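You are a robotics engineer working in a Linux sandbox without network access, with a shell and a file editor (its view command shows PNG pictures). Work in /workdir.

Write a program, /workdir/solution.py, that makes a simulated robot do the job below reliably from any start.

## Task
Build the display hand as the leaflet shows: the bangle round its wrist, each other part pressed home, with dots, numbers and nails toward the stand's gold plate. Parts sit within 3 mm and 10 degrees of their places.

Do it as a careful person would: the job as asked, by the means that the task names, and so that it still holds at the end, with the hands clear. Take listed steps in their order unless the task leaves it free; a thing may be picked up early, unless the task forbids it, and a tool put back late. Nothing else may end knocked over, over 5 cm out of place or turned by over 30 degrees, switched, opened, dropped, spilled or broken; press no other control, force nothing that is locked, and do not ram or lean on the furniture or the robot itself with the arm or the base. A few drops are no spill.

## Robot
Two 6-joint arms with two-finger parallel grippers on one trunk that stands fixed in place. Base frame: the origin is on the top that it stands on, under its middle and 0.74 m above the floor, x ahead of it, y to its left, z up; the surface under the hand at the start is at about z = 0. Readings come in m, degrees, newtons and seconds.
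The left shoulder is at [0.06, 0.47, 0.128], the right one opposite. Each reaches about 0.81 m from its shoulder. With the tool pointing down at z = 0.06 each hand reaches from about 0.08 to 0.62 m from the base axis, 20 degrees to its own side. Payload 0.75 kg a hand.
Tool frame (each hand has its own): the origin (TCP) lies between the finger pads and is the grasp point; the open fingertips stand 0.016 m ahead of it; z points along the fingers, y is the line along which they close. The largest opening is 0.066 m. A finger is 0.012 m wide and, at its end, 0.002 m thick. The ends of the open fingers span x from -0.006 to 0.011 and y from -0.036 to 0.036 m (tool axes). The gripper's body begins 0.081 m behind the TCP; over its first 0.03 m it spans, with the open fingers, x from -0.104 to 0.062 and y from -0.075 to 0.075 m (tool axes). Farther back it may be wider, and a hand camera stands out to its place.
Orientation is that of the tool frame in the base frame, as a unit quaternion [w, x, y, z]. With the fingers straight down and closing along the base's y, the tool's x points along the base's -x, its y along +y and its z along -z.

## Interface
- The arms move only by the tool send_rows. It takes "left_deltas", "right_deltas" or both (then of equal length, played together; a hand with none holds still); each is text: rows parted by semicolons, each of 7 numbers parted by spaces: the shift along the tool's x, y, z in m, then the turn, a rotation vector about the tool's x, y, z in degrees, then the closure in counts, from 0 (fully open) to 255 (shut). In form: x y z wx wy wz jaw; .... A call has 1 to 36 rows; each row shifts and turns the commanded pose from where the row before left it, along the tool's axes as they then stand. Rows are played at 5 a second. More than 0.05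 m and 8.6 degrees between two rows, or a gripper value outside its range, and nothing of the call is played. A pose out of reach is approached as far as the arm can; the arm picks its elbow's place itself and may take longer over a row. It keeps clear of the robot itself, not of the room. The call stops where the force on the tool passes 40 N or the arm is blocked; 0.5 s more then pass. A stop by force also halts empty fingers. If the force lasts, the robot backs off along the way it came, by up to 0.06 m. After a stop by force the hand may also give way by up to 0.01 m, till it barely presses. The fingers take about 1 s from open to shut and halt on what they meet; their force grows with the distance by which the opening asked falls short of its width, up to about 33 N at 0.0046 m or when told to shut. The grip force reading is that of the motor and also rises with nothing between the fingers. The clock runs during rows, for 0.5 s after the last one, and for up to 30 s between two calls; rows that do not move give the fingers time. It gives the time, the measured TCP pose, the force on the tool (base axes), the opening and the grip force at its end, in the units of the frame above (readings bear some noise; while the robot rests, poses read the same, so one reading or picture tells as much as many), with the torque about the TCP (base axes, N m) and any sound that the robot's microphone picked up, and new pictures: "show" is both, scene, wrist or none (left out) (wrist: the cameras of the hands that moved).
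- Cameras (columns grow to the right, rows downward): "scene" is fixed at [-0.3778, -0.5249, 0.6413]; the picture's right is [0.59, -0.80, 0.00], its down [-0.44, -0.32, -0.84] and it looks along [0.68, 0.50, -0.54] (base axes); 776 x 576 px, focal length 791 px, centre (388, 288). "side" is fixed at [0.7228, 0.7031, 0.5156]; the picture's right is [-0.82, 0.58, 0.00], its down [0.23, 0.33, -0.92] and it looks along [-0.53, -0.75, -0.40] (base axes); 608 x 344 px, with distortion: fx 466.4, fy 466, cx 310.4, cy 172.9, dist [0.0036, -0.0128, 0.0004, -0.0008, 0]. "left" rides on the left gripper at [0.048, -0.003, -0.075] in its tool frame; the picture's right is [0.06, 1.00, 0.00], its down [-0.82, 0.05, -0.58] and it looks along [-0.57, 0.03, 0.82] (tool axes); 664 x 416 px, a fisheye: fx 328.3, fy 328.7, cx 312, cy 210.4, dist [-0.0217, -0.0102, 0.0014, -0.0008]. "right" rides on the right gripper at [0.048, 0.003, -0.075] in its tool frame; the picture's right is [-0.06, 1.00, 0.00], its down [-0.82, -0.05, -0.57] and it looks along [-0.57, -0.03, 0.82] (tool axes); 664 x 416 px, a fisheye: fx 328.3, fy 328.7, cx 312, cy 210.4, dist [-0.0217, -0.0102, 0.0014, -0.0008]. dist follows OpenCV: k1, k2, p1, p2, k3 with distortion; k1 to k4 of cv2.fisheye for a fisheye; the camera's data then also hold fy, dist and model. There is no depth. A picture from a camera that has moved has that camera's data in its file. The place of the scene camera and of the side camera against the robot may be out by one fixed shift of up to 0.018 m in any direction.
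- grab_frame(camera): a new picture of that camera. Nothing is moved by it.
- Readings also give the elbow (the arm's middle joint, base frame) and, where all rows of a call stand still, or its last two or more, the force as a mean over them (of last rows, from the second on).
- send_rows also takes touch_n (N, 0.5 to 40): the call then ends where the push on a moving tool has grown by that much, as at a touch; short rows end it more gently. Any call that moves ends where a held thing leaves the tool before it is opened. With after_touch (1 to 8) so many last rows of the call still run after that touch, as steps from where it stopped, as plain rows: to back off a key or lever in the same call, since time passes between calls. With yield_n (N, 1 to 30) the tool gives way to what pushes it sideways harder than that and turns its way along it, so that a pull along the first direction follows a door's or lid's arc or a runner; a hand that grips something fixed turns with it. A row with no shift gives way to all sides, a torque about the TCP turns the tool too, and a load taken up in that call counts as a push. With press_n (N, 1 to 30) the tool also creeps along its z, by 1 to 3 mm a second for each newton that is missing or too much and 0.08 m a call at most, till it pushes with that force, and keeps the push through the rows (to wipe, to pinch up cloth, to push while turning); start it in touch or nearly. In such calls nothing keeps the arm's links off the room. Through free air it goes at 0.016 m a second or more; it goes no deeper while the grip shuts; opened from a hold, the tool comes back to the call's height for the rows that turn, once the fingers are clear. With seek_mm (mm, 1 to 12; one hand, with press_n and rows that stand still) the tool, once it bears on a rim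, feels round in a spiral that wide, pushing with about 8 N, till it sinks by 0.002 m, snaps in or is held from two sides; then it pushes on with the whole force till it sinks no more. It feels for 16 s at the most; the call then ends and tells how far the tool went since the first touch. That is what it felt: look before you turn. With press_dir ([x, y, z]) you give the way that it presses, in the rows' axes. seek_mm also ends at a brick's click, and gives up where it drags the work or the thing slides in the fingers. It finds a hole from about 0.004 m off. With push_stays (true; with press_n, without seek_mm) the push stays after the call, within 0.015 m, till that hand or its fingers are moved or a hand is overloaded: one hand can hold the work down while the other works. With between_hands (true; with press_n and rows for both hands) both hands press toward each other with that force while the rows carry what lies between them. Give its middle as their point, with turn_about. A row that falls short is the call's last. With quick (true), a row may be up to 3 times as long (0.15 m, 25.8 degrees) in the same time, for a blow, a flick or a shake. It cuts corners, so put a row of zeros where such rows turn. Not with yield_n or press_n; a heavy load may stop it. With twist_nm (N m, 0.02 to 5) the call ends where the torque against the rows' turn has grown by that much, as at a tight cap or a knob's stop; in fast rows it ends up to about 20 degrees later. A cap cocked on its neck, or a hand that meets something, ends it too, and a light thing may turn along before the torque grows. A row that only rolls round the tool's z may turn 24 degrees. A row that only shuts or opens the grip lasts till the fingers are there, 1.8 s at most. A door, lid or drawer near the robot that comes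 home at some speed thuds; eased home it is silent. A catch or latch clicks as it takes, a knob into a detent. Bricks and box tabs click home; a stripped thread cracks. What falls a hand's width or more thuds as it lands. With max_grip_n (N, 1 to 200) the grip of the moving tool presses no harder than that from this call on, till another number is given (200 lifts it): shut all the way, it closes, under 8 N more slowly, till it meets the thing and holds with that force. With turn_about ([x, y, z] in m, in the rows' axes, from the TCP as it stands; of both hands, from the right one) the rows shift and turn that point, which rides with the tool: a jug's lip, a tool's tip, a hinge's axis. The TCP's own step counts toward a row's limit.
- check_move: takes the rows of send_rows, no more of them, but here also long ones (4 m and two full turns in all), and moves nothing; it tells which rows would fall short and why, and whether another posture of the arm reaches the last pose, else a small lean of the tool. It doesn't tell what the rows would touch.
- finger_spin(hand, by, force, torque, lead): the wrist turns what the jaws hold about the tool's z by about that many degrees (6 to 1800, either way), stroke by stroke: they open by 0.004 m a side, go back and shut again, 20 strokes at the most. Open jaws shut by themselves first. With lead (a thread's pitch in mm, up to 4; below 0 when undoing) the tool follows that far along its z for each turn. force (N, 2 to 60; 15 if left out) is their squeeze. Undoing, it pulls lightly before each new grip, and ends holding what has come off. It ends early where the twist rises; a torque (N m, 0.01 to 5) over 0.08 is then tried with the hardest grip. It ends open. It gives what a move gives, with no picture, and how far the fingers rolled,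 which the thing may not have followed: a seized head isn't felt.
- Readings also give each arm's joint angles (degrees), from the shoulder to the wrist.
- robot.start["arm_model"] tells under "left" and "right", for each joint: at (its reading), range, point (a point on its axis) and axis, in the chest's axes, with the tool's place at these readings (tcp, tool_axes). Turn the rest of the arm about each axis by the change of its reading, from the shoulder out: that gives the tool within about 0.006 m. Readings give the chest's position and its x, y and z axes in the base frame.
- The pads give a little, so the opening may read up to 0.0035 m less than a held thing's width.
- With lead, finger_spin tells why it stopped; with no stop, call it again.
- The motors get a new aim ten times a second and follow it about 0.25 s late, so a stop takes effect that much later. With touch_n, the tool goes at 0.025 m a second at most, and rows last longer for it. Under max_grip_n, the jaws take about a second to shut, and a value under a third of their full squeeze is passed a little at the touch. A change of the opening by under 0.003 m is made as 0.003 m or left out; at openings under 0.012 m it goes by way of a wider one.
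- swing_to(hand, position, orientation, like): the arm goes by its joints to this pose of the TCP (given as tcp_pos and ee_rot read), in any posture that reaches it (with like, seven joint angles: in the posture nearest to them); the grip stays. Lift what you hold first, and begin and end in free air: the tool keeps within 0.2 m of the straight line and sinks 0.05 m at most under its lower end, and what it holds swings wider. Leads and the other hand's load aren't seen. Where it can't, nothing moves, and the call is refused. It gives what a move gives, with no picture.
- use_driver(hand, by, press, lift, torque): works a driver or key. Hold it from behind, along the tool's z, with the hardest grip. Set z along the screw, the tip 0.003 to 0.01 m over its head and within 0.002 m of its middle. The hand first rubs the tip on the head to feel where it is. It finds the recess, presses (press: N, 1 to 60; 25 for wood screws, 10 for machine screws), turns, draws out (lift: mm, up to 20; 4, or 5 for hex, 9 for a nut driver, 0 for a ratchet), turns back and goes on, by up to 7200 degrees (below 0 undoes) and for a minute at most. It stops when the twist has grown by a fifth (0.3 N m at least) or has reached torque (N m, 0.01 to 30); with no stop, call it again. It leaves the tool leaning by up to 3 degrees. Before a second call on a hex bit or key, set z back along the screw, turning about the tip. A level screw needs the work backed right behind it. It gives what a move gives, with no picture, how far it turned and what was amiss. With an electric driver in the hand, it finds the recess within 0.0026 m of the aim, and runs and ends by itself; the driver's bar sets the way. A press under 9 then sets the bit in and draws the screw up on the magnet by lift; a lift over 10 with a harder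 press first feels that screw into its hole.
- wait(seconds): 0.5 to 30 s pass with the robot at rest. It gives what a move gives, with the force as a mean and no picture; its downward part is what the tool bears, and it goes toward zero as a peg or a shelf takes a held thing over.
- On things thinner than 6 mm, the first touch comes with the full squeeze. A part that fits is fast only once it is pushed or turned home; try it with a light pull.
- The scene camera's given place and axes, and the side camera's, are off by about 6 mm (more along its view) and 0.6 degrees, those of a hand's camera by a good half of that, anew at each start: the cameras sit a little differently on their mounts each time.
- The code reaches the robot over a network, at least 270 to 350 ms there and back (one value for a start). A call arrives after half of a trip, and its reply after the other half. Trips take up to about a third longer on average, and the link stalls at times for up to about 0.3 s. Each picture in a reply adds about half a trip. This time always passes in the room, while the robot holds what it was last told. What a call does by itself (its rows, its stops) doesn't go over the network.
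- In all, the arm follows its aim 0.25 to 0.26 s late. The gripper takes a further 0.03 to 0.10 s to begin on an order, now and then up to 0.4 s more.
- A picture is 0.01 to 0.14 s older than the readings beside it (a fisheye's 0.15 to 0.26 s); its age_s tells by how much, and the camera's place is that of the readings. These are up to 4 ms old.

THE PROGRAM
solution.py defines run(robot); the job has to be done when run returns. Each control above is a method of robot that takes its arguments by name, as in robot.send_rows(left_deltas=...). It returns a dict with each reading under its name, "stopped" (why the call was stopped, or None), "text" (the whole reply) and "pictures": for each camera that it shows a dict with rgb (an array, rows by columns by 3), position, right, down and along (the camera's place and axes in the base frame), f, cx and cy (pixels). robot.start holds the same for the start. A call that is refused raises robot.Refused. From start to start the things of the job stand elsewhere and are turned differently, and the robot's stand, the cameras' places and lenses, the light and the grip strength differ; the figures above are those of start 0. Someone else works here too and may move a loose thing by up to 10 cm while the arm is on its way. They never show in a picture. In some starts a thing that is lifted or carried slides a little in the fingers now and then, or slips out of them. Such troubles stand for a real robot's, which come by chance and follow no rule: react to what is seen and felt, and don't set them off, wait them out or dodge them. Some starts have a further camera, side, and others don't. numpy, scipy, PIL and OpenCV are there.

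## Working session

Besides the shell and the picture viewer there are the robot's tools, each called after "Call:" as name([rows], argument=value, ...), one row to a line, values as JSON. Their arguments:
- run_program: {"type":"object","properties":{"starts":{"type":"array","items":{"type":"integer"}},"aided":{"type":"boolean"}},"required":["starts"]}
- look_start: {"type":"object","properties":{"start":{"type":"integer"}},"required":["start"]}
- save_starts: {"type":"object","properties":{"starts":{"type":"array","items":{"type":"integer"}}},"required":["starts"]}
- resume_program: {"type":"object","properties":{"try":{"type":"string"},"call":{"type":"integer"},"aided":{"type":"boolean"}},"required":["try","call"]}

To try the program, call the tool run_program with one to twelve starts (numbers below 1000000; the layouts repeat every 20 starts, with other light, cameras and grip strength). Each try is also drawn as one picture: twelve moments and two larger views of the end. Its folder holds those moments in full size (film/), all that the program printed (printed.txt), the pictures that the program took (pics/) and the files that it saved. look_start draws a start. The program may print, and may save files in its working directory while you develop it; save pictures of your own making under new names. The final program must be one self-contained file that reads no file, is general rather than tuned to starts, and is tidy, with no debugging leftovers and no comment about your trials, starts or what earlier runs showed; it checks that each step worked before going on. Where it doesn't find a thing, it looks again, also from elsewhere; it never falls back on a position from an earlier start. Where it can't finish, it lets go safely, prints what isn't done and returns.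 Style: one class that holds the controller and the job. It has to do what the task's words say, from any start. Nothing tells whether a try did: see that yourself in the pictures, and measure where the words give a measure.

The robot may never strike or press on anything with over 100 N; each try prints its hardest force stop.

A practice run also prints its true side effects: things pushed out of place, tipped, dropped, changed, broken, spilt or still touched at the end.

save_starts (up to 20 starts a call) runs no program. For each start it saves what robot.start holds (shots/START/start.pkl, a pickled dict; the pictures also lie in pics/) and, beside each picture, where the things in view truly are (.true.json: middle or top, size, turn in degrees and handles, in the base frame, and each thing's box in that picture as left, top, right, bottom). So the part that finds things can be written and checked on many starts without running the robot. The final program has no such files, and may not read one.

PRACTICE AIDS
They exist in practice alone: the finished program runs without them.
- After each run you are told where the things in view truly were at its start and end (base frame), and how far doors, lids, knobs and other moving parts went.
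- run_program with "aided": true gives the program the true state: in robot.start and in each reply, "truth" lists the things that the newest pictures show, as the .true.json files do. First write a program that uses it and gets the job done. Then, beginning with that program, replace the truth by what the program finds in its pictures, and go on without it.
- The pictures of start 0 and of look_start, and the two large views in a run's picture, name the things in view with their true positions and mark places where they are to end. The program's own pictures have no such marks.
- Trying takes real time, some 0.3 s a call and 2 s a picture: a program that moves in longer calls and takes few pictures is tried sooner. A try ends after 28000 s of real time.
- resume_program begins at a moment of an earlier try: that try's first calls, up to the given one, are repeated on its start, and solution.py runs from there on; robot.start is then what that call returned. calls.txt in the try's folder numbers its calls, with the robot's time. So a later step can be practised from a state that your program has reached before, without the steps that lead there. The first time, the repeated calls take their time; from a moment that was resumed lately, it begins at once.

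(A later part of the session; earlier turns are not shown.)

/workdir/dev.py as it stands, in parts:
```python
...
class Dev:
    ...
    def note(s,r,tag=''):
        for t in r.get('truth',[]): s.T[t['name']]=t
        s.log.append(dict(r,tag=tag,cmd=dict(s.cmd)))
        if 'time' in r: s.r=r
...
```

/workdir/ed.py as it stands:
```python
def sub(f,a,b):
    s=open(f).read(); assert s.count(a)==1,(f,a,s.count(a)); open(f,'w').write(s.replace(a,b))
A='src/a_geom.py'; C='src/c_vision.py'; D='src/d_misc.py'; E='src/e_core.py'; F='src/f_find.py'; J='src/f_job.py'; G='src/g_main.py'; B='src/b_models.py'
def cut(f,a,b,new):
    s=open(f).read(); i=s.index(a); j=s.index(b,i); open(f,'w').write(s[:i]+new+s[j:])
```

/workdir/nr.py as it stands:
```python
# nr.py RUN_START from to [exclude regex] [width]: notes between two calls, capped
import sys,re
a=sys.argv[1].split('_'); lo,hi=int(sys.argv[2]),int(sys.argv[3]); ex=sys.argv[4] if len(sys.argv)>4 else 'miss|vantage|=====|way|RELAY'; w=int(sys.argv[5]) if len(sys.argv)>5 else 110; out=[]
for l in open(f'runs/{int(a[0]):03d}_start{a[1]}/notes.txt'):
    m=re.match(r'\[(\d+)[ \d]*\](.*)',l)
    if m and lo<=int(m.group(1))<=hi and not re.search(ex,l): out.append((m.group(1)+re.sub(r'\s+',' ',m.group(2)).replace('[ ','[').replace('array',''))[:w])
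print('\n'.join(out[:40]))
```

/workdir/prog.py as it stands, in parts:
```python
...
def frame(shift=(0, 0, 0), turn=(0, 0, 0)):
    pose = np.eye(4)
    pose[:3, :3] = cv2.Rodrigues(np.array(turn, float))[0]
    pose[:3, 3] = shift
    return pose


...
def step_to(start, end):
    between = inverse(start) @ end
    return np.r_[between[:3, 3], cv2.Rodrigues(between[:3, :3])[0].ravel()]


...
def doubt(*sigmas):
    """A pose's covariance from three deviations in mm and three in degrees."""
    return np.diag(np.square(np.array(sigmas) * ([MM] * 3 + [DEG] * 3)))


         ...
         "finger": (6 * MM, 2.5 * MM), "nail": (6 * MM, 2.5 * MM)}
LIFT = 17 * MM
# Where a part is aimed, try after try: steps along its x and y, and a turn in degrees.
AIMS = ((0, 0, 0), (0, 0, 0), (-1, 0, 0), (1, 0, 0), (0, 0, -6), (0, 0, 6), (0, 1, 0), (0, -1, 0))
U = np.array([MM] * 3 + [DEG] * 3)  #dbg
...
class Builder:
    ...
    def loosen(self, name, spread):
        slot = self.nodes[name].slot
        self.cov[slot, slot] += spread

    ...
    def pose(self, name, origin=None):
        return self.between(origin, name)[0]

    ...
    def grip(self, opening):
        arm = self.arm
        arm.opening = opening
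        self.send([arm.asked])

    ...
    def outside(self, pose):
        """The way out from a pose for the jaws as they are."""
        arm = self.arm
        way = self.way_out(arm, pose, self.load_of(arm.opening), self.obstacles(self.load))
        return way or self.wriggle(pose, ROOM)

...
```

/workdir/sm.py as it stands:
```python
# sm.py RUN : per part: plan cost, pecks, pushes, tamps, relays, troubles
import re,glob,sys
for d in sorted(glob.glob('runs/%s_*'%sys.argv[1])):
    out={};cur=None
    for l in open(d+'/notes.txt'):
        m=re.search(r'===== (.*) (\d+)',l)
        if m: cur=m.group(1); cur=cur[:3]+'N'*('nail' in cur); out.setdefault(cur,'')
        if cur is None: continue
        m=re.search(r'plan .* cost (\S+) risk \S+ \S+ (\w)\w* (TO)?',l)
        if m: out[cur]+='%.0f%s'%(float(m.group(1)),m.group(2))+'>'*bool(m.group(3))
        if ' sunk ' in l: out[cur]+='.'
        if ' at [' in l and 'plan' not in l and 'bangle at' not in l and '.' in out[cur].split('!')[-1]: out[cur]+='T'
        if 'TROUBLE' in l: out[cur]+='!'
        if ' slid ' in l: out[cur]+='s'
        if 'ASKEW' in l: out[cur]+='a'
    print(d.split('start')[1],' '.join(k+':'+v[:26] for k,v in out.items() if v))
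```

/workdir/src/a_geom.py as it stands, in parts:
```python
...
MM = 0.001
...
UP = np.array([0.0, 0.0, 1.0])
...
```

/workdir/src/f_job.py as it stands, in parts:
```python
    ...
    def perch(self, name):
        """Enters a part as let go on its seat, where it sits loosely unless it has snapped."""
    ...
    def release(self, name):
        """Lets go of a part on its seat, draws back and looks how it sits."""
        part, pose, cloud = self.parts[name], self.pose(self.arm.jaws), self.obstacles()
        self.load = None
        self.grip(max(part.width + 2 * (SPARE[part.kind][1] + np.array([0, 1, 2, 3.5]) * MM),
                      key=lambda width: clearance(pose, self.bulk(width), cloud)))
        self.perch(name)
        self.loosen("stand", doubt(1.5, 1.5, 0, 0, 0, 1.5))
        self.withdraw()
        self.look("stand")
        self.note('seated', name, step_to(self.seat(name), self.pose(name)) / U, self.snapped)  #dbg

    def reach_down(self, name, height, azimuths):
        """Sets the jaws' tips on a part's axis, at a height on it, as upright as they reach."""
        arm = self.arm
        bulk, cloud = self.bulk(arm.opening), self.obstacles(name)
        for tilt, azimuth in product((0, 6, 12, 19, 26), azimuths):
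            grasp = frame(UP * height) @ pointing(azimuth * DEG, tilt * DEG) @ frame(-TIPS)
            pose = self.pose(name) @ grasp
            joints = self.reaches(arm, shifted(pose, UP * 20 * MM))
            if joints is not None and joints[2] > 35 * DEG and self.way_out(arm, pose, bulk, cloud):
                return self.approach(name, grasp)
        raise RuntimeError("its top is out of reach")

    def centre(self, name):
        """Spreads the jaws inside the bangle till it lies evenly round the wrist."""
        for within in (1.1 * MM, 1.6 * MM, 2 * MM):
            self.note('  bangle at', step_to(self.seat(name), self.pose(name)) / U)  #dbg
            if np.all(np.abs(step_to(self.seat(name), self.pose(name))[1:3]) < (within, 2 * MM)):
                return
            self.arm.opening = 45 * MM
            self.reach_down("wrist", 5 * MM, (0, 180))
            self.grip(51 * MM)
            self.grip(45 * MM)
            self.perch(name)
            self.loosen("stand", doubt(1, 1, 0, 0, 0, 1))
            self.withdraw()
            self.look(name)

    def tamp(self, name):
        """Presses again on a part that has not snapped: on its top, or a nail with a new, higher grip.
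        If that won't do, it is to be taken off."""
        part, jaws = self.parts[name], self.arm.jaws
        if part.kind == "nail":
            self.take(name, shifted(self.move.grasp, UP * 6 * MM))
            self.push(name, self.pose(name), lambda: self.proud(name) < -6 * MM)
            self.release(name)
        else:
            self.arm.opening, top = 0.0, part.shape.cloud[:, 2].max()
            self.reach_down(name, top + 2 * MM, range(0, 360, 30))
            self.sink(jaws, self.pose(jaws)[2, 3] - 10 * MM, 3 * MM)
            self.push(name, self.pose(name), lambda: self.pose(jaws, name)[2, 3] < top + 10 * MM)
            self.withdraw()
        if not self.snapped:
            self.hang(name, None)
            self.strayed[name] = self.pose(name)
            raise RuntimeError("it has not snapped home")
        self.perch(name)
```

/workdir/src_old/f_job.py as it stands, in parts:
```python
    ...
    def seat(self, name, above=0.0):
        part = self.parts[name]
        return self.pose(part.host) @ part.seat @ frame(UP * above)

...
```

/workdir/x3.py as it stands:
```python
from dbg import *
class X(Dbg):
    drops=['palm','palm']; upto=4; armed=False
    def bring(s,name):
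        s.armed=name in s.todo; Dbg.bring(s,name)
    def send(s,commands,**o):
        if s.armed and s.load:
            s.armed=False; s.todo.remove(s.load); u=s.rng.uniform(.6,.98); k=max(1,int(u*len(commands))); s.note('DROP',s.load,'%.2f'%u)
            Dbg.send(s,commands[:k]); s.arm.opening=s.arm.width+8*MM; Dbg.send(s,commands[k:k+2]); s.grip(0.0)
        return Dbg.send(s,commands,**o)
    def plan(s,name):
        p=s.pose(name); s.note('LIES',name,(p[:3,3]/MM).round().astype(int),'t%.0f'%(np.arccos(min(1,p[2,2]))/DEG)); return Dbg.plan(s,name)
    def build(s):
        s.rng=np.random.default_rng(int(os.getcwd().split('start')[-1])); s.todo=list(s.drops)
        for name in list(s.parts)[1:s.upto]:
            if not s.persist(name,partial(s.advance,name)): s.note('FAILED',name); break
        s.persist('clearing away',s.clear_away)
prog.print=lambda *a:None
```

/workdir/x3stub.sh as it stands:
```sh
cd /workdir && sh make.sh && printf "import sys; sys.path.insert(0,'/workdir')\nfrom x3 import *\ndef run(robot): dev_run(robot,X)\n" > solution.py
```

Call:
run_program(starts=[800,809,900,901,902,903,904,905,906,907,908])

```text
start 800: the program ran to its end; ended at 1124 s after 555 calls; force stops 0; side effects: none; picture: runs/036_start800/film.png
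truly, at the start (base frame, m): hand stand middle [0.167, -0.047, 0.017], turned -178.0 degrees; jade bangle middle [0.18, 0.288, 0.01], turned -90.0 degrees; wrist piece middle [0.18, 0.188, 0.032], turned -90.0 degrees; palm piece middle [0.285, 0.24, 0.046], turned -90.0 degrees; thumb piece middle [0.27, -0.28, 0.031], turned -84.0 degrees; index finger piece middle [0.259, -0.169, 0.038], turned -84.0 degrees; middle finger piece middle [0.273, -0.317, 0.044], turned -84.0 degrees; ring finger piece middle [0.262, -0.206, 0.041], turned -84.0 degrees; little finger piece middle [0.266, -0.243, 0.033], turned -84.0 degrees; red nail tip middle [0.172, -0.215, 0.021], turned -84.0 degrees; pink nail tip middle [0.183, -0.325, 0.021], turned -84.0 degrees; gold nail tip middle [0.169, -0.178, 0.021], turned -84.0 degrees; purple nail tip middle [0.176, -0.252, 0.021], turned -84.0 degrees; teal nail tip middle [0.179, -0.289, 0.021], turned -84.0 degrees; pink staff t-shirt middle [0.384, 0.496, 0.049], its own corners (two of the hem, then the upper outer ends) [[0.508, 0.501, 0.013], [0.373, 0.499, 0.005], [0.485, 0.571, 0.005], [0.458, 0.434, 0.005]], the middle of its top edge [0.247, 0.526, 0.006], 12% lying open; shirt basket middle [0.375, 0.5, 0.035], turned -90.0 degrees
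truly, at the end (base frame, m): hand stand middle [0.167, -0.048, 0.017], turned -178.0 degrees; jade bangle middle [0.165, -0.048, 0.024], turned 149.0 degrees; wrist piece middle [0.167, -0.048, 0.046], turned -178.0 degrees; palm piece middle [0.179, -0.048, 0.1], turned -178.0 degrees; thumb piece middle [0.223, -0.046, 0.118], turned -178.0 degrees; index finger piece middle [0.199, -0.047, 0.163], turned -179.0 degrees; middle finger piece middle [0.178, -0.048, 0.17], turned -179.0 degrees; ring finger piece middle [0.157, -0.049, 0.166], turned -179.0 degrees; little finger piece middle [0.136, -0.049, 0.158], turned -179.0 degrees; red nail tip middle [0.223, -0.046, 0.152], turned -179.0 degrees; pink nail tip middle [0.198, -0.047, 0.204], turned -177.0 degrees; gold nail tip middle [0.178, -0.048, 0.217], turned -176.0 degrees; purple nail tip middle [0.157, -0.049, 0.21], turned 179.0 degrees; teal nail tip middle [0.136, -0.049, 0.194], turned -180.0 degrees; white finger tray middle [0.217, -0.248, 0.009], turned -84.0 degrees; grey hand part tray middle [0.225, 0.24, 0.006], turned -90.0 degrees

start 809: the program ran to its end; ended at 1179 s after 568 calls; force stops 0; side effects: none; picture: runs/036_start809/film.png
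truly, at the start (base frame, m): hand stand middle [0.288, 0.046, 0.017], turned 129.0 degrees; jade bangle middle [0.278, 0.365, 0.01], turned -100.0 degrees; wrist piece middle [0.261, 0.266, 0.032], turned -100.0 degrees; palm piece middle [0.373, 0.299, 0.046], turned -100.0 degrees; thumb piece middle [0.368, -0.229, 0.031], turned -85.0 degrees; index finger piece middle [0.359, -0.119, 0.038], turned -85.0 degrees; middle finger piece middle [0.371, -0.266, 0.044], turned -85.0 degrees; ring finger piece middle [0.362, -0.156, 0.041], turned -85.0 degrees; little finger piece middle [0.365, -0.192, 0.033], turned -85.0 degrees; red nail tip middle [0.272, -0.163, 0.021], turned -85.0 degrees; pink nail tip middle [0.281, -0.274, 0.021], turned -85.0 degrees; gold nail tip middle [0.268, -0.127, 0.021], turned -85.0 degrees; purple nail tip middle [0.275, -0.2, 0.021], turned -85.0 degrees; teal nail tip middle [0.278, -0.237, 0.021], turned -85.0 degrees; white finger tray middle [0.315, -0.197, 0.009], turned -85.0 degrees; display hand leaflet middle [0.587, -0.081, 0.133], turned -102.0 degrees
truly, at the end (base frame, m): hand stand middle [0.288, 0.045, 0.017], turned 130.0 degrees; jade bangle middle [0.288, 0.046, 0.024], turned -153.0 degrees; wrist piece middle [0.288, 0.045, 0.046], turned 130.0 degrees; palm piece middle [0.295, 0.036, 0.1], turned 130.0 degrees; thumb piece middle [0.324, 0.002, 0.118], turned 131.0 degrees; index finger piece middle [0.308, 0.021, 0.163], turned 129.0 degrees; middle finger piece middle [0.294, 0.037, 0.17], turned 130.0 degrees; ring finger piece middle [0.281, 0.053, 0.166], turned 130.0 degrees; little finger piece middle [0.267, 0.069, 0.158], turned 130.0 degrees; red nail tip middle [0.324, 0.002, 0.152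], turned 130.0 degrees; pink nail tip middle [0.308, 0.021, 0.204], turned 127.0 degrees; gold nail tip middle [0.295, 0.037, 0.218], turned 128.0 degrees; purple nail tip middle [0.281, 0.053, 0.21], turned 131.0 degrees; teal nail tip middle [0.267, 0.069, 0.194], turned 132.0 degrees; grey hand part tray middle [0.313, 0.31, 0.006], turned -100.0 degrees; white finger tray middle [0.317, -0.199, 0.009], turned -85.0 degrees

start 900: the program ran to its end; ended at 1162 s after 560 calls; force stops 0; side effects: none; picture: runs/036_start900/film.png
truly, at the start (base frame, m): hand stand middle [0.167, -0.047, 0.017], turned -178.0 degrees; jade bangle middle [0.18, 0.288, 0.01], turned -90.0 degrees; wrist piece middle [0.18, 0.188, 0.032], turned -90.0 degrees; palm piece middle [0.285, 0.24, 0.046], turned -90.0 degrees; thumb piece middle [0.27, -0.28, 0.031], turned -84.0 degrees; index finger piece middle [0.259, -0.169, 0.038], turned -84.0 degrees; middle finger piece middle [0.273, -0.316, 0.044], turned -84.0 degrees; ring finger piece middle [0.262, -0.206, 0.041], turned -84.0 degrees; little finger piece middle [0.266, -0.243, 0.033], turned -84.0 degrees; red nail tip middle [0.172, -0.215, 0.021], turned -84.0 degrees; pink nail tip middle [0.183, -0.325, 0.021], turned -84.0 degrees; gold nail tip middle [0.169, -0.178, 0.021], turned -84.0 degrees; purple nail tip middle [0.176, -0.252, 0.021], turned -84.0 degrees; teal nail tip middle [0.179, -0.288, 0.021], turned -84.0 degrees; pink staff t-shirt middle [0.384, 0.496, 0.049], its own corners (two of the hem, then the upper outer ends) [[0.508, 0.501, 0.013], [0.372, 0.499, 0.005], [0.485, 0.571, 0.005], [0.458, 0.434, 0.005]], the middle of its top edge [0.247, 0.526, 0.006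], 12% lying open; shirt basket middle [0.375, 0.5, 0.035], turned -90.0 degrees
truly, at the end (base frame, m): hand stand middle [0.167, -0.048, 0.017], turned -178.0 degrees; jade bangle middle [0.167, -0.049, 0.024], turned 149.0 degrees; wrist piece middle [0.167, -0.048, 0.046], turned -178.0 degrees; palm piece middle [0.179, -0.048, 0.1], turned -178.0 degrees; thumb piece middle [0.223, -0.047, 0.118], turned -179.0 degrees; index finger piece middle [0.199, -0.047, 0.163], turned -179.0 degrees; middle finger piece middle [0.178, -0.048, 0.17], turned -179.0 degrees; ring finger piece middle [0.157, -0.049, 0.166], turned -179.0 degrees; little finger piece middle [0.136, -0.05, 0.158], turned -179.0 degrees; red nail tip middle [0.224, -0.046, 0.152], turned -179.0 degrees; pink nail tip middle [0.199, -0.047, 0.204], turned -177.0 degrees; gold nail tip middle [0.178, -0.048, 0.217], turned -176.0 degrees; purple nail tip middle [0.157, -0.049, 0.21], turned 180.0 degrees; teal nail tip middle [0.136, -0.049, 0.194], turned -180.0 degrees; white finger tray middle [0.217, -0.248, 0.009], turned -84.0 degrees; grey hand part tray middle [0.225, 0.24, 0.006], turned -90.0 degrees
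bangle: the stand is not where it was

start 901: the program ran to its end; ended at 1081 s after 550 calls; force stops 0; side effects: none; picture: runs/036_start901/film.png
truly, at the start (base frame, m): hand stand middle [0.264, -0.015, 0.017], turned -160.0 degrees; jade bangle middle [0.22, 0.286, 0.01], turned -80.0 degrees; wrist piece middle [0.236, 0.187, 0.032], turned -80.0 degrees; palm piece middle [0.331, 0.256, 0.046], turned -80.0 degrees; thumb piece middle [0.336, -0.267, 0.031], turned -77.0 degrees; index finger piece middle [0.312, -0.158, 0.038], turned -77.0 degrees; middle finger piece middle [0.344, -0.303, 0.044], turned -77.0 degrees; ring finger piece middle [0.32, -0.195, 0.041], turned -77.0 degrees; little finger piece middle [0.328, -0.231, 0.033], turned -77.0 degrees; red nail tip middle [0.232, -0.214, 0.021], turned -77.0 degrees; pink nail tip middle [0.256, -0.323, 0.021], turned -77.0 degrees; gold nail tip middle [0.224, -0.178, 0.021], turned -77.0 degrees; purple nail tip middle [0.24, -0.25, 0.021], turned -77.0 degrees; teal nail tip middle [0.248, -0.287, 0.021], turned -77.0 degrees; white finger tray middle [0.279, -0.242, 0.009], turned -77.0 degrees; display hand leaflet middle [0.572, -0.15, 0.133], turned -86.0 degrees
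truly, at the end (base frame, m): hand stand middle [0.263, -0.015, 0.017], turned -159.0 degrees; jade bangle middle [0.263, -0.017, 0.024], turned 120.0 degrees; wrist piece middle [0.264, -0.016, 0.046], turned -159.0 degrees; palm piece middle [0.275, -0.012, 0.1], turned -159.0 degrees; thumb piece middle [0.316, 0.004, 0.118], turned -160.0 degrees; index finger piece middle [0.293, -0.005, 0.163], turned -160.0 degrees; middle finger piece middle [0.274, -0.012, 0.17], turned -159.0 degrees; ring finger piece middle [0.254, -0.02, 0.166], turned -160.0 degrees; little finger piece middle [0.234, -0.027, 0.158], turned -160.0 degrees; red nail tip middle [0.316, 0.005, 0.152], turned -160.0 degrees; pink nail tip middle [0.293, -0.004, 0.204], turned -160.0 degrees; gold nail tip middle [0.274, -0.012, 0.217], turned -162.0 degrees; purple nail tip middle [0.254, -0.019, 0.21], turned -159.0 degrees; teal nail tip middle [0.234, -0.027, 0.194], turned -157.0 degrees; grey hand part tray middle [0.272, 0.246, 0.006], turned -80.0 degrees; white finger tray middle [0.28, -0.242, 0.009], turned -77.0 degrees

start 902: the program ran to its end; ended at 1163 s after 574 calls; force stops 0; side effects: none; picture: runs/036_start902/film.png
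truly, at the start (base frame, m): hand stand middle [0.151, 0.002, 0.017], turned -5.0 degrees; jade bangle middle [0.19, 0.317, 0.01], turned -96.0 degrees; wrist piece middle [0.179, 0.218, 0.032], turned -96.0 degrees; palm piece middle [0.289, 0.258, 0.046], turned -96.0 degrees; thumb piece middle [0.283, -0.275, 0.031], turned -87.0 degrees; index finger piece middle [0.278, -0.164, 0.038], turned -87.0 degrees; middle finger piece middle [0.285, -0.312, 0.044], turned -87.0 degrees; ring finger piece middle [0.28, -0.201, 0.041], turned -87.0 degrees; little finger piece middle [0.282, -0.238, 0.033], turned -87.0 degrees; red nail tip middle [0.189, -0.205, 0.021], turned -87.0 degrees; pink nail tip middle [0.195, -0.316, 0.021], turned -87.0 degrees; gold nail tip middle [0.188, -0.168, 0.021], turned -87.0 degrees; purple nail tip middle [0.191, -0.242, 0.021], turned -87.0 degrees; teal nail tip middle [0.193, -0.279, 0.021], turned -87.0 degrees; display hand leaflet middle [0.485, -0.222, 0.133], turned -87.0 degrees; white finger tray middle [0.232, -0.24, 0.009], turned -87.0 degrees
truly, at the end (base frame, m): hand stand middle [0.151, 0.002, 0.017], turned -5.0 degrees; jade bangle middle [0.152, 0.002, 0.024], turned 74.0 degrees; wrist piece middle [0.151, 0.003, 0.046], turned -5.0 degrees; palm piece middle [0.139, 0.004, 0.1], turned -5.0 degrees; thumb piece middle [0.095, 0.008, 0.118], turned -5.0 degrees; index finger piece middle [0.119, 0.006, 0.163], turned -5.0 degrees; middle finger piece middle [0.14, 0.004, 0.17], turned -6.0 degrees; ring finger piece middle [0.161, 0.002, 0.166], turned -6.0 degrees; little finger piece middle [0.182, 0.0, 0.158], turned -3.0 degrees; red nail tip middle [0.095, 0.007, 0.152], turned -7.0 degrees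; pink nail tip middle [0.119, 0.005, 0.205], turned -5.0 degrees; gold nail tip middle [0.14, 0.003, 0.218], turned -5.0 degrees; purple nail tip middle [0.161, 0.001, 0.21], turned -8.0 degrees; teal nail tip middle [0.182, -0.001, 0.195], turned -4.0 degrees; grey hand part tray middle [0.229, 0.264, 0.006], turned -96.0 degrees; white finger tray middle [0.232, -0.241, 0.009], turned -87.0 degrees

start 903: the program ran to its end; ended at 1240 s after 619 calls; force stops 0; side effects: none; picture: runs/036_start903/film.png
truly, at the start (base frame, m): hand stand middle [0.206, -0.018, 0.017], turned 3.0 degrees; jade bangle middle [0.213, 0.292, 0.01], turned -86.0 degrees; wrist piece middle [0.22, 0.193, 0.032], turned -86.0 degrees; palm piece middle [0.321, 0.251, 0.046], turned -86.0 degrees; thumb piece middle [0.324, -0.287, 0.031], turned -91.0 degrees; index finger piece middle [0.325, -0.176, 0.038], turned -91.0 degrees; middle finger piece middle [0.324, -0.324, 0.044], turned -91.0 degrees; ring finger piece middle [0.325, -0.213, 0.041], turned -91.0 degrees; little finger piece middle [0.324, -0.25, 0.033], turned -91.0 degrees; red nail tip middle [0.234, -0.213, 0.021], turned -91.0 degrees; pink nail tip middle [0.233, -0.324, 0.021], turned -91.0 degrees; gold nail tip middle [0.234, -0.176, 0.021], turned -91.0 degrees; purple nail tip middle [0.234, -0.25, 0.021], turned -91.0 degrees; teal nail tip middle [0.233, -0.287, 0.021], turned -91.0 degrees; pink staff t-shirt middle [0.434, 0.496, 0.049], its own corners (two of the hem, then the upper outer ends) [[0.558, 0.501, 0.013], [0.423, 0.499, 0.005], [0.535, 0.571, 0.005], [0.508, 0.434, 0.005]], the middle of its top edge [0.297, 0.526, 0.006], 12% lying open; shirt basket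 middle [0.425, 0.5, 0.035], turned -90.0 degrees
truly, at the end (base frame, m): hand stand middle [0.206, -0.018, 0.017], turned 3.0 degrees; jade bangle middle [0.206, -0.018, 0.024], turned 97.0 degrees; wrist piece middle [0.206, -0.017, 0.046], turned 3.0 degrees; palm piece middle [0.195, -0.017, 0.1], turned 3.0 degrees; thumb piece middle [0.15, -0.02, 0.118], turned 3.0 degrees; index finger piece middle [0.175, -0.019, 0.163], turned 3.0 degrees; middle finger piece middle [0.196, -0.017, 0.17], turned 2.0 degrees; ring finger piece middle [0.217, -0.016, 0.166], turned 3.0 degrees; little finger piece middle [0.238, -0.015, 0.158], turned 3.0 degrees; red nail tip middle [0.15, -0.02, 0.152], turned 1.0 degrees; pink nail tip middle [0.175, -0.019, 0.204], turned 5.0 degrees; gold nail tip middle [0.196, -0.018, 0.217], turned 4.0 degrees; purple nail tip middle [0.217, -0.017, 0.21], turned 3.0 degrees; teal nail tip middle [0.238, -0.016, 0.194], turned 5.0 degrees; grey hand part tray middle [0.261, 0.248, 0.006], turned -86.0 degrees; white finger tray middle [0.275, -0.251, 0.009], turned -90.0 degrees

start 904: the program ran to its end; ended at 1372 s after 620 calls; force stops 0; side effects: none; picture: runs/036_start904/film.png
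truly, at the start (base frame, m): hand stand middle [0.285, 0.019, 0.017], turned 87.0 degrees; jade bangle middle [0.28, 0.364, 0.01], turned -86.0 degrees; wrist piece middle [0.288, 0.265, 0.032], turned -86.0 degrees; palm piece middle [0.388, 0.324, 0.046], turned -86.0 degrees; thumb piece middle [0.385, -0.242, 0.031], turned -90.0 degrees; index finger piece middle [0.384, -0.131, 0.038], turned -90.0 degrees; middle finger piece middle [0.386, -0.279, 0.044], turned -90.0 degrees; ring finger piece middle [0.385, -0.168, 0.041], turned -90.0 degrees; little finger piece middle [0.385, -0.205, 0.033], turned -90.0 degrees; red nail tip middle [0.294, -0.168, 0.021], turned -90.0 degrees; pink nail tip middle [0.295, -0.279, 0.021], turned -90.0 degrees; gold nail tip middle [0.294, -0.131, 0.021], turned -90.0 degrees; purple nail tip middle [0.294, -0.205, 0.021], turned -90.0 degrees; teal nail tip middle [0.295, -0.242, 0.021], turned -90.0 degrees; white finger tray middle [0.335, -0.205, 0.009], turned -90.0 degrees; grey hand part tray middle [0.329, 0.32, 0.006], turned -86.0 degrees
truly, at the end (base frame, m): hand stand middle [0.285, 0.019, 0.017], turned 87.0 degrees; jade bangle middle [0.285, 0.018, 0.024], turned 147.0 degrees; wrist piece middle [0.284, 0.019, 0.046], turned 88.0 degrees; palm piece middle [0.284, 0.007, 0.1], turned 88.0 degrees; thumb piece middle [0.282, -0.037, 0.118], turned 88.0 degrees; index finger piece middle [0.283, -0.013, 0.163], turned 89.0 degrees; middle finger piece middle [0.284, 0.008, 0.17], turned 87.0 degrees; ring finger piece middle [0.284, 0.029, 0.166], turned 87.0 degrees; little finger piece middle [0.285, 0.05, 0.158], turned 88.0 degrees; red nail tip middle [0.282, -0.037, 0.152], turned 89.0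 degrees; pink nail tip middle [0.283, -0.013, 0.205], turned 88.0 degrees; gold nail tip middle [0.284, 0.008, 0.217], turned 88.0 degrees; purple nail tip middle [0.285, 0.029, 0.21], turned 89.0 degrees; teal nail tip middle [0.286, 0.05, 0.194], turned 87.0 degrees; grey hand part tray middle [0.328, 0.32, 0.006], turned -86.0 degrees; white finger tray middle [0.335, -0.205, 0.009], turned -90.0 degrees
wrist: it slipped out of the jaws
wrist: it slipped out of the jaws

start 905: the program ran to its end; ended at 1342 s after 664 calls; force stops 0; side effects: none; picture: runs/036_start905/film.png
truly, at the start (base frame, m): hand stand middle [0.255, -0.001, 0.017], turned 79.0 degrees; jade bangle middle [0.265, 0.304, 0.01], turned -86.0 degrees; wrist piece middle [0.272, 0.205, 0.032], turned -86.0 degrees; palm piece middle [0.373, 0.264, 0.046], turned -86.0 degrees; thumb piece middle [0.357, -0.291, 0.031], turned -95.0 degrees; index finger piece middle [0.366, -0.18, 0.038], turned -95.0 degrees; middle finger piece middle [0.354, -0.328, 0.044], turned -95.0 degrees; ring finger piece middle [0.363, -0.217, 0.041], turned -95.0 degrees; little finger piece middle [0.36, -0.254, 0.033], turned -95.0 degrees; red nail tip middle [0.272, -0.21, 0.021], turned -95.0 degrees; pink nail tip middle [0.263, -0.32, 0.021], turned -95.0 degrees; gold nail tip middle [0.275, -0.173, 0.021], turned -95.0 degrees; purple nail tip middle [0.269, -0.247, 0.021], turned -95.0 degrees; teal nail tip middle [0.266, -0.284, 0.021], turned -95.0 degrees; white finger tray middle [0.31, -0.25, 0.009], turned -95.0 degrees; grey hand part tray middle [0.313, 0.26, 0.006], turned -86.0 degrees
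truly, at the end (base frame, m): hand stand middle [0.255, -0.001, 0.017], turned 79.0 degrees; jade bangle middle [0.255, 0.0, 0.024], turned 169.0 degrees; wrist piece middle [0.254, -0.001, 0.046], turned 79.0 degrees; palm piece middle [0.252, -0.012, 0.1], turned 79.0 degrees; thumb piece middle [0.243, -0.056, 0.118], turned 79.0 degrees; index finger piece middle [0.248, -0.032, 0.163], turned 79.0 degrees; middle finger piece middle [0.252, -0.011, 0.17], turned 79.0 degrees; ring finger piece middle [0.256, 0.009, 0.166], turned 78.0 degrees; little finger piece middle [0.26, 0.03, 0.158], turned 79.0 degrees; red nail tip middle [0.243, -0.056, 0.152], turned 78.0 degrees; pink nail tip middle [0.248, -0.032, 0.204], turned 78.0 degrees; gold nail tip middle [0.252, -0.011, 0.217], turned 80.0 degrees; purple nail tip middle [0.256, 0.009, 0.21], turned 79.0 degrees; teal nail tip middle [0.261, 0.03, 0.194], turned 80.0 degrees; grey hand part tray middle [0.313, 0.26, 0.006], turned -86.0 degrees; white finger tray middle [0.31, -0.25, 0.009], turned -95.0 degrees

start 906: the program ran to its end; ended at 1099 s after 582 calls; force stops 0; side effects: none; picture: runs/036_start906/film.png
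truly, at the start (base frame, m): hand stand middle [0.272, -0.025, 0.017], turned -83.0 degrees; jade bangle middle [0.227, 0.298, 0.01], turned -99.0 degrees; wrist piece middle [0.212, 0.2, 0.032], turned -99.0 degrees; palm piece middle [0.324, 0.235, 0.046], turned -99.0 degrees; thumb piece middle [0.328, -0.279, 0.031], turned -79.0 degrees; index finger piece middle [0.306, -0.17, 0.038], turned -79.0 degrees; middle finger piece middle [0.335, -0.315, 0.044], turned -79.0 degrees; ring finger piece middle [0.313, -0.206, 0.041], turned -79.0 degrees; little finger piece middle [0.32, -0.243, 0.033], turned -79.0 degrees; red nail tip middle [0.224, -0.224, 0.021], turned -79.0 degrees; pink nail tip middle [0.246, -0.333, 0.021], turned -79.0 degrees; gold nail tip middle [0.217, -0.188, 0.021], turned -79.0 degrees; purple nail tip middle [0.232, -0.261, 0.021], turned -79.0 degrees; teal nail tip middle [0.239, -0.297, 0.021], turned -79.0 degrees; white finger tray middle [0.271, -0.253, 0.009], turned -79.0 degrees; display hand leaflet middle [0.551, -0.197, 0.133], turned -91.0 degrees
truly, at the end (base frame, m): hand stand middle [0.273, -0.027, 0.017], turned -84.0 degrees; jade bangle middle [0.273, -0.027, 0.024], turned -94.0 degrees; wrist piece middle [0.274, -0.027, 0.046], turned -84.0 degrees; palm piece middle [0.273, -0.015, 0.1], turned -84.0 degrees; thumb piece middle [0.268, 0.029, 0.118], turned -83.0 degrees; index finger piece middle [0.27, 0.005, 0.163], turned -85.0 degrees; middle finger piece middle [0.273, -0.016, 0.17], turned -84.0 degrees; ring finger piece middle [0.275, -0.037, 0.166], turned -85.0 degrees; little finger piece middle [0.277, -0.058, 0.158], turned -84.0 degrees; red nail tip middle [0.267, 0.029, 0.152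], turned -85.0 degrees; pink nail tip middle [0.27, 0.005, 0.204], turned -82.0 degrees; gold nail tip middle [0.272, -0.016, 0.217], turned -86.0 degrees; purple nail tip middle [0.274, -0.037, 0.21], turned -86.0 degrees; teal nail tip middle [0.276, -0.058, 0.194], turned -82.0 degrees; white finger tray middle [0.271, -0.254, 0.009], turned -78.0 degrees; grey hand part tray middle [0.264, 0.244, 0.006], turned -99.0 degrees

start 907: the program ran to its end; ended at 1193 s after 572 calls; force stops 0; side effects: none; picture: runs/036_start907/film.png
truly, at the start (base frame, m): hand stand middle [0.233, 0.008, 0.017], turned 66.0 degrees; jade bangle middle [0.236, 0.312, 0.01], turned -92.0 degrees; wrist piece middle [0.232, 0.212, 0.032], turned -92.0 degrees; palm piece middle [0.339, 0.259, 0.046], turned -92.0 degrees; thumb piece middle [0.328, -0.27, 0.031], turned -77.0 degrees; index finger piece middle [0.303, -0.162, 0.038], turned -77.0 degrees; middle finger piece middle [0.336, -0.306, 0.044], turned -77.0 degrees; ring finger piece middle [0.311, -0.198, 0.041], turned -77.0 degrees; little finger piece middle [0.319, -0.234, 0.033], turned -77.0 degrees; red nail tip middle [0.223, -0.218, 0.021], turned -77.0 degrees; pink nail tip middle [0.248, -0.326, 0.021], turned -77.0 degrees; gold nail tip middle [0.214, -0.182, 0.021], turned -77.0 degrees; purple nail tip middle [0.231, -0.254, 0.021], turned -77.0 degrees; teal nail tip middle [0.24, -0.29, 0.021], turned -77.0 degrees; white finger tray middle [0.271, -0.245, 0.009], turned -77.0 degrees; display hand leaflet middle [0.539, -0.213, 0.133], turned -90.0 degrees
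truly, at the end (base frame, m): hand stand middle [0.233, 0.008, 0.017], turned 67.0 degrees; jade bangle middle [0.234, 0.007, 0.024], turned 156.0 degrees; wrist piece middle [0.232, 0.008, 0.046], turned 67.0 degrees; palm piece middle [0.228, -0.003, 0.1], turned 67.0 degrees; thumb piece middle [0.21, -0.043, 0.118], turned 68.0 degrees; index finger piece middle [0.22, -0.021, 0.163], turned 67.0 degrees; middle finger piece middle [0.228, -0.002, 0.17], turned 68.0 degrees; ring finger piece middle [0.236, 0.018, 0.166], turned 67.0 degrees; little finger piece middle [0.244, 0.037, 0.158], turned 67.0 degrees; red nail tip middle [0.211, -0.044, 0.153], turned 69.0 degrees; pink nail tip middle [0.22, -0.021, 0.204], turned 66.0 degrees; gold nail tip middle [0.228, -0.002, 0.217], turned 69.0 degrees; purple nail tip middle [0.236, 0.017, 0.21], turned 63.0 degrees; teal nail tip middle [0.245, 0.037, 0.194], turned 66.0 degrees; grey hand part tray middle [0.279, 0.262, 0.006], turned -92.0 degrees; white finger tray middle [0.271, -0.246, 0.009], turned -77.0 degrees

start 908: the program ran to its end; ended at 1044 s after 525 calls; force stops 0; side effects: none; picture: runs/036_start908/film.png
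truly, at the start (base frame, m): hand stand middle [0.189, -0.05, 0.017], turned -24.0 degrees; jade bangle middle [0.225, 0.244, 0.01], turned -89.0 degrees; wrist piece middle [0.227, 0.144, 0.032], turned -89.0 degrees; palm piece middle [0.331, 0.198, 0.046], turned -89.0 degrees; thumb piece middle [0.311, -0.338, 0.031], turned -85.0 degrees; index finger piece middle [0.3, -0.227, 0.038], turned -85.0 degrees; middle finger piece middle [0.315, -0.374, 0.044], turned -85.0 degrees; ring finger piece middle [0.304, -0.264, 0.041], turned -85.0 degrees; little finger piece middle [0.308, -0.301, 0.033], turned -85.0 degrees; red nail tip middle [0.214, -0.273, 0.021], turned -85.0 degrees; pink nail tip middle [0.224, -0.383, 0.021], turned -85.0 degrees; gold nail tip middle [0.21, -0.236, 0.021], turned -85.0 degrees; purple nail tip middle [0.217, -0.309, 0.021], turned -85.0 degrees; teal nail tip middle [0.221, -0.346, 0.021], turned -85.0 degrees; pink staff t-shirt middle [0.434, 0.446, 0.049], its own corners (two of the hem, then the upper outer ends) [[0.558, 0.451, 0.013], [0.423, 0.449, 0.005], [0.535, 0.521, 0.005], [0.508, 0.384, 0.005]], the middle of its top edge [0.297, 0.476, 0.006], 12% lying open; shirt basket middle [0.425, 0.45, 0.035], turned -90.0 degrees
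truly, at the end (base frame, m): hand stand middle [0.189, -0.05, 0.017], turned -23.0 degrees; jade bangle middle [0.187, -0.048, 0.024], turned -53.0 degrees; wrist piece middle [0.189, -0.049, 0.046], turned -24.0 degrees; palm piece middle [0.178, -0.045, 0.1], turned -23.0 degrees; thumb piece middle [0.138, -0.027, 0.118], turned -19.0 degrees; index finger piece middle [0.16, -0.037, 0.163], turned -24.0 degrees; middle finger piece middle [0.179, -0.045, 0.17], turned -24.0 degrees; ring finger piece middle [0.199, -0.053, 0.166], turned -24.0 degrees; little finger piece middle [0.218, -0.062, 0.158], turned -24.0 degrees; red nail tip middle [0.137, -0.028, 0.152], turned -21.0 degrees; pink nail tip middle [0.16, -0.037, 0.204], turned -23.0 degrees; gold nail tip middle [0.179, -0.046, 0.217], turned -22.0 degrees; purple nail tip middle [0.198, -0.054, 0.21], turned -24.0 degrees; teal nail tip middle [0.218, -0.062, 0.195], turned -22.0 degrees; white finger tray middle [0.258, -0.306, 0.009], turned -84.0 degrees; grey hand part tray middle [0.27, 0.197, 0.006], turned -89.0 degrees
```

```bash
cd /workdir; python3 sm.py 036 | cut -c1-200; grep -h "bangle at" runs/036*/notes.txt | tr -s ' ' | sed 's/.*bangle at//' | tr '\n' ' '
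```

```text
800 wri:1l. ban:5l. pal:1l. thu:1r. lit:1r. ind:1r. rin:1r. mid:1r. thuN:2r. litN:3r. indN:3r. rinN:2r. midN:3r.
809 wri:1l. ban:3l. pal:1l. thu:2r. lit:4r. ind:2r. rin:3r. mid:4r. thuN:3r. litN:13r. indN:6r. rinN:10r. midN:8r.
900 wri:1l. ban:5l.! pal:1l. thu:1r. lit:1r. ind:1r. rin:1r. mid:1r. thuN:2r. litN:3rs. indN:3r. rinN:2r. midN:3r.
901 wri:1l. ban:4l. pal:1l. thu:1r. lit:1r. ind:1r. rin:1r. mid:1r. thuN:3r. litN:2r. indN:4r. rinN:2r. midN:3r.
902 wri:1l. ban:3l.T pal:1l. thu:1r. lit:1r. ind:1r. rin:1r. mid:1r. thuN:2r. litN:2r. indN:3r. rinN:2r. midN:2r.
903 wri:1l. ban:3l. pal:1l. thu:1r. lit:1r. ind:1r. rin:1r. mid:1r..... thuN:2r. litN:2r. indN:3r. rinN:2r. midN:2r.
904 wri:1l!1l!1l. ban:2l. pal:1l. thu:1r. lit:2r. ind:1r. rin:2r. mid:1r. thuN:2r. litN:5r. indN:3r. rinN:5r. midN:6r.
905 wri:1l. ban:3l. pal:1l.... thu:1r. lit:2r. ind:1r. rin:1r. mid:1r. thuN:2r. litN:4r. indN:2r...... rinN:3r. midN:3r.
906 wri:1l. ban:3l.T pal:1l. thu:1r. lit:1r.. ind:2r. rin:1r. mid:1r. thuN:3r. litN:2r. indN:4r. rinN:2r. midN:2r.
907 wri:1l. ban:3l. pal:1l. thu:1r. lit:1r. ind:1r. rin:1r. mid:1r. thuN:2r. litN:4r. indN:3r. rinN:3r. midN:3r.
908 wri:1l. ban:2l. pal:1l. thu:1r. lit:1r. ind:1r. rin:1r. mid:1r. thuN:2r. litN:3r. indN:4r. rinN:2r. midN:2r.
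 [ 2. 0.3 -0.9 0.7 -0.5 0. ]  [ 1.7 -0.4 0.4 -0.5 0.5 0.1]  [ 1. 0.3 -0.2 0.2 0.2 0.3]  [ 1.8 -0.3 0.2 -0.1 -1.4 0.3]  [ 2.1 -2. 0.1 0.5 -0.5 -0. ]  [-0.1 -1. 0.6 1.1 -0.5 0. ]  [ 1.6 -0.3 0. 0. -0.9 0. ]  [-0.6 -0.3 -0.1 -0.5 -0.4 -0. ]  [ 0.3 -0.2 -0.3 0.7 0.2 -0. ]  [-0.5 1.1 0.1 1.1 0.1 -0. ]  [-0.1 -0.8 0.1 0.3 -0.1 0.1]  [-0.5 -1. 0.3 -0.5 -0.4 0.1]  [-2.8 0.6 -0.3 -0. 0.8 0.1] 
```

```bash
cd /workdir && ls runs/036_start908 | grep -v '^o[0-9]'; for d in runs/03[236]_* runs/02[5-9]* runs/03[01]*; do grep -h "bangle at" $d/notes.txt 2>/dev/null | tail -1 | tr -s ' ' | sed 's/.*bangle at//; s/\[ */ /' | awk '{printf "%.1f ", sqrt($1*$1+$2*$2)}'; done; echo; python3 nr.py 36_908 60 110 'vantage|=====|way|RELAY|scores' 130
```

```text
calls.txt
film
film.png
lags.pkl
log.pkl
notes.txt
pics
printed.txt
solution.py
0.6 0.5 2.1 0.8 0.9 1.4 2.5 2.3 1.7 0.3 2.0 0.9 2.9 1.3 1.1 1.1 1.0 1.8 1.3 1.4 1.2 0.9 2.0 1.7 1.0 1.8 1.0 1.6 0.7 0.4 0.8 1.1 2.9 3.2 1.5 2.1 1.0 0.3 1.8 2.1 0.7 0.8 0.5 1.7 1.4 2.2 1.4 0.5 1.5 1.1 1.3 1.1 0.6 1.4 
63 look sta 0.98/198/0.5 wri 0.76/220/0.7 pal 0.96/43/0.1
63 seated wrist [-0.4 -0. -0. -0.2 0.6 -0.3] True
63 plan bangle cost 2.29 risk 0.0 0.0 left at [0.6 38.3 20.1] z [0.1 -0.3 -0.9] y [0. 0.9 -0.3] q [68.5 25.6 93.4 15.1 44.9 36.1]
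66 look ban 0.94/282/0.6 pal 0.94/51/0.3
68 miss left jaws [-0.1 0.1 -1.1] [-0.1 0.2 -0.1]
71 at [0.3 0.1 0.7 -0.2 0.1 -0.1] q [31.8 4.8 129.8 26.7 54. -45.9]
72 gripped 7.1 want 8.7 F [0.1 -0.5 2.1] [0. 0.2 0.7 -0. -0.3 -0.1]
74 look ban 0.92/259/12.9 pal 0.91/45/0.3
77 look sta 0.97/145/0.2 wri 0.94/71/0.3 ban 0.83/261/0.5
77 held [-0.7 -0.2 13.1 -20. 3. -2.1] 
82 look sta 0.95/117/0.4 wri 0.84/132/0.4 ban 0.87/264/0.3
82 held [-0.7 -0.1 13. -19.8 3.1 -2.2] 
82 miss bangle [-1.7 -1. -4.7] [-0.2 0.1 -0.1]
83 miss bangle [-1. -0.9 -1. ] [0.1 -0.4 -0.3]
84 miss bangle [0.1 1.2 -1.7] [0.1 -0.5 -0.2]
85 miss bangle [0.1 -1.2 1.3] [-0.2 -0.6 -0.4]
86 miss bangle [-0.5 0.3 -0.7] [0. -0.5 -0.3]
90 miss bangle [-0.5 0.2 -0.8] [0.1 -0.4 -0.5]
99 sunk [-0.3 -0.7 0.9 -0.2 0.3 0.4] F [-0.1 0.3 2. ]
102 look sta 0.97/122/1.2 wri 0.80/106/0.6 ban 0.87/171/2.9
102 seated bangle [-2.8 0.6 -0.3 -0. 0.8 0.1] False
102 bangle at [-2.8 0.6 -0.3 -0. 0.8 0.1]
102 plan palm cost 1.13 risk 0.0 0.0 left at [0.6 0. 85.1] z [0.1 0. -1. ] y [0. 1. 0.] q [76.3 36.8 51. -3.1 90.5 52.3]
105 look pal 0.74/336/0.6
107 miss left jaws [0.3 0. -0.5] [-0. 0.2 0.4]
110 at [-0.1 0.1 -0.8 -0.1 0. 0.3] q [43.6 9.6 104.9 5.3 62.6 -47.9]
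```

```bash
cd /workdir && cp -r src src036 && python3 - <<'E'
from ed import *
sub(J,'''    def reach_down(self, name, height, azimuths):
        """Sets the jaws' tips on a part's axis, at a height on it, as upright as they reach."""''','''    def reach_down(self, name, spot, azimuths):
        """Sets the jaws' tips at a spot in a part's frame, as upright as they reach."""''')
sub(J,"grasp = frame(UP * height) @ pointing","grasp = frame(spot) @ pointing")
sub(J,'raise RuntimeError("its top is out of reach")','raise RuntimeError("the jaws do not reach down to it")')
sub(J,"self.reach_down(name, top + 2 * MM, range","self.reach_down(name, UP * (top + 2 * MM), range")
cut(J,'        """Spreads the jaws inside','            self.perch(name)\n            self.loosen("stand", doubt(1, 1,','''        """Spreads the jaws inside the bangle till it lies evenly round the wrist. Along the wrist's
        width there is no room for that, so they nudge it from outside."""
        for within in (1.1, 1.6, 2, 2):
            x, y, z = step_to(self.seat(name), self.pose(name))[:3] / MM
            self.note('  bangle at', step_to(self.seat(name), self.pose(name)) / U)  #dbg
            if abs(y) > within or abs(z) > 2:
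                aside, azimuths, narrow, wide = 0, (0, 180), 45, 51
            elif np.hypot(x, y) > BANGLE_PLAY:
                aside, azimuths, narrow, wide = 54 * np.sign(x), (90, 270), 13, 24
            else:
                return
            self.arm.opening = narrow * MM
            self.reach_down("wrist", (aside * MM, 0, 5 * MM), azimuths)
            self.grip(wide * MM)
            self.grip(narrow * MM)
''')
sub(E,"LIFT = 17 * MM\n","LIFT = 17 * MM\nBANGLE_PLAY = 2.3\n")
sub('x3.py',"drops=['palm','palm']; upto=4","drops=[]; upto=3")
open('x3.py','a').write("prog.BANGLE_PLAY=0.7\n")
E
sh x3stub.sh; grep -n "def centre" -A28 src/f_job.py
```

```text
224:    def centre(self, name):
225-        """Spreads the jaws inside the bangle till it lies evenly round the wrist. Along the wrist's
226-        width there is no room for that, so they nudge it from outside."""
227-        for within in (1.1, 1.6, 2, 2):
228-            x, y, z = step_to(self.seat(name), self.pose(name))[:3] / MM
229-            self.note('  bangle at', step_to(self.seat(name), self.pose(name)) / U)  #dbg
230-            if abs(y) > within or abs(z) > 2:
231-                aside, azimuths, narrow, wide = 0, (0, 180), 45, 51
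232-            elif np.hypot(x, y) > BANGLE_PLAY:
233-                aside, azimuths, narrow, wide = 54 * np.sign(x), (90, 270), 13, 24
234-            else:
235-                return
236-            self.arm.opening = narrow * MM
237-            self.reach_down("wrist", (aside * MM, 0, 5 * MM), azimuths)
238-            self.grip(wide * MM)
239-            self.grip(narrow * MM)
240-            self.perch(name)
241-            self.loosen("stand", doubt(1, 1, 0, 0, 0, 1))
242-            self.withdraw()
243-            self.look(name)
244-
245-    def tamp(self, name):
246-        """Presses again on a part that has not snapped: on its top, or a nail with a new, higher grip.
247-        If that won't do, it is to be taken off."""
248-        part, jaws = self.parts[name], self.arm.jaws
249-        if part.kind == "nail":
250-            self.take(name, shifted(self.move.grasp, UP * 6 * MM))
251-            self.push(name, self.pose(name), lambda: self.proud(name) < -6 * MM)
252-            self.release(name)
```

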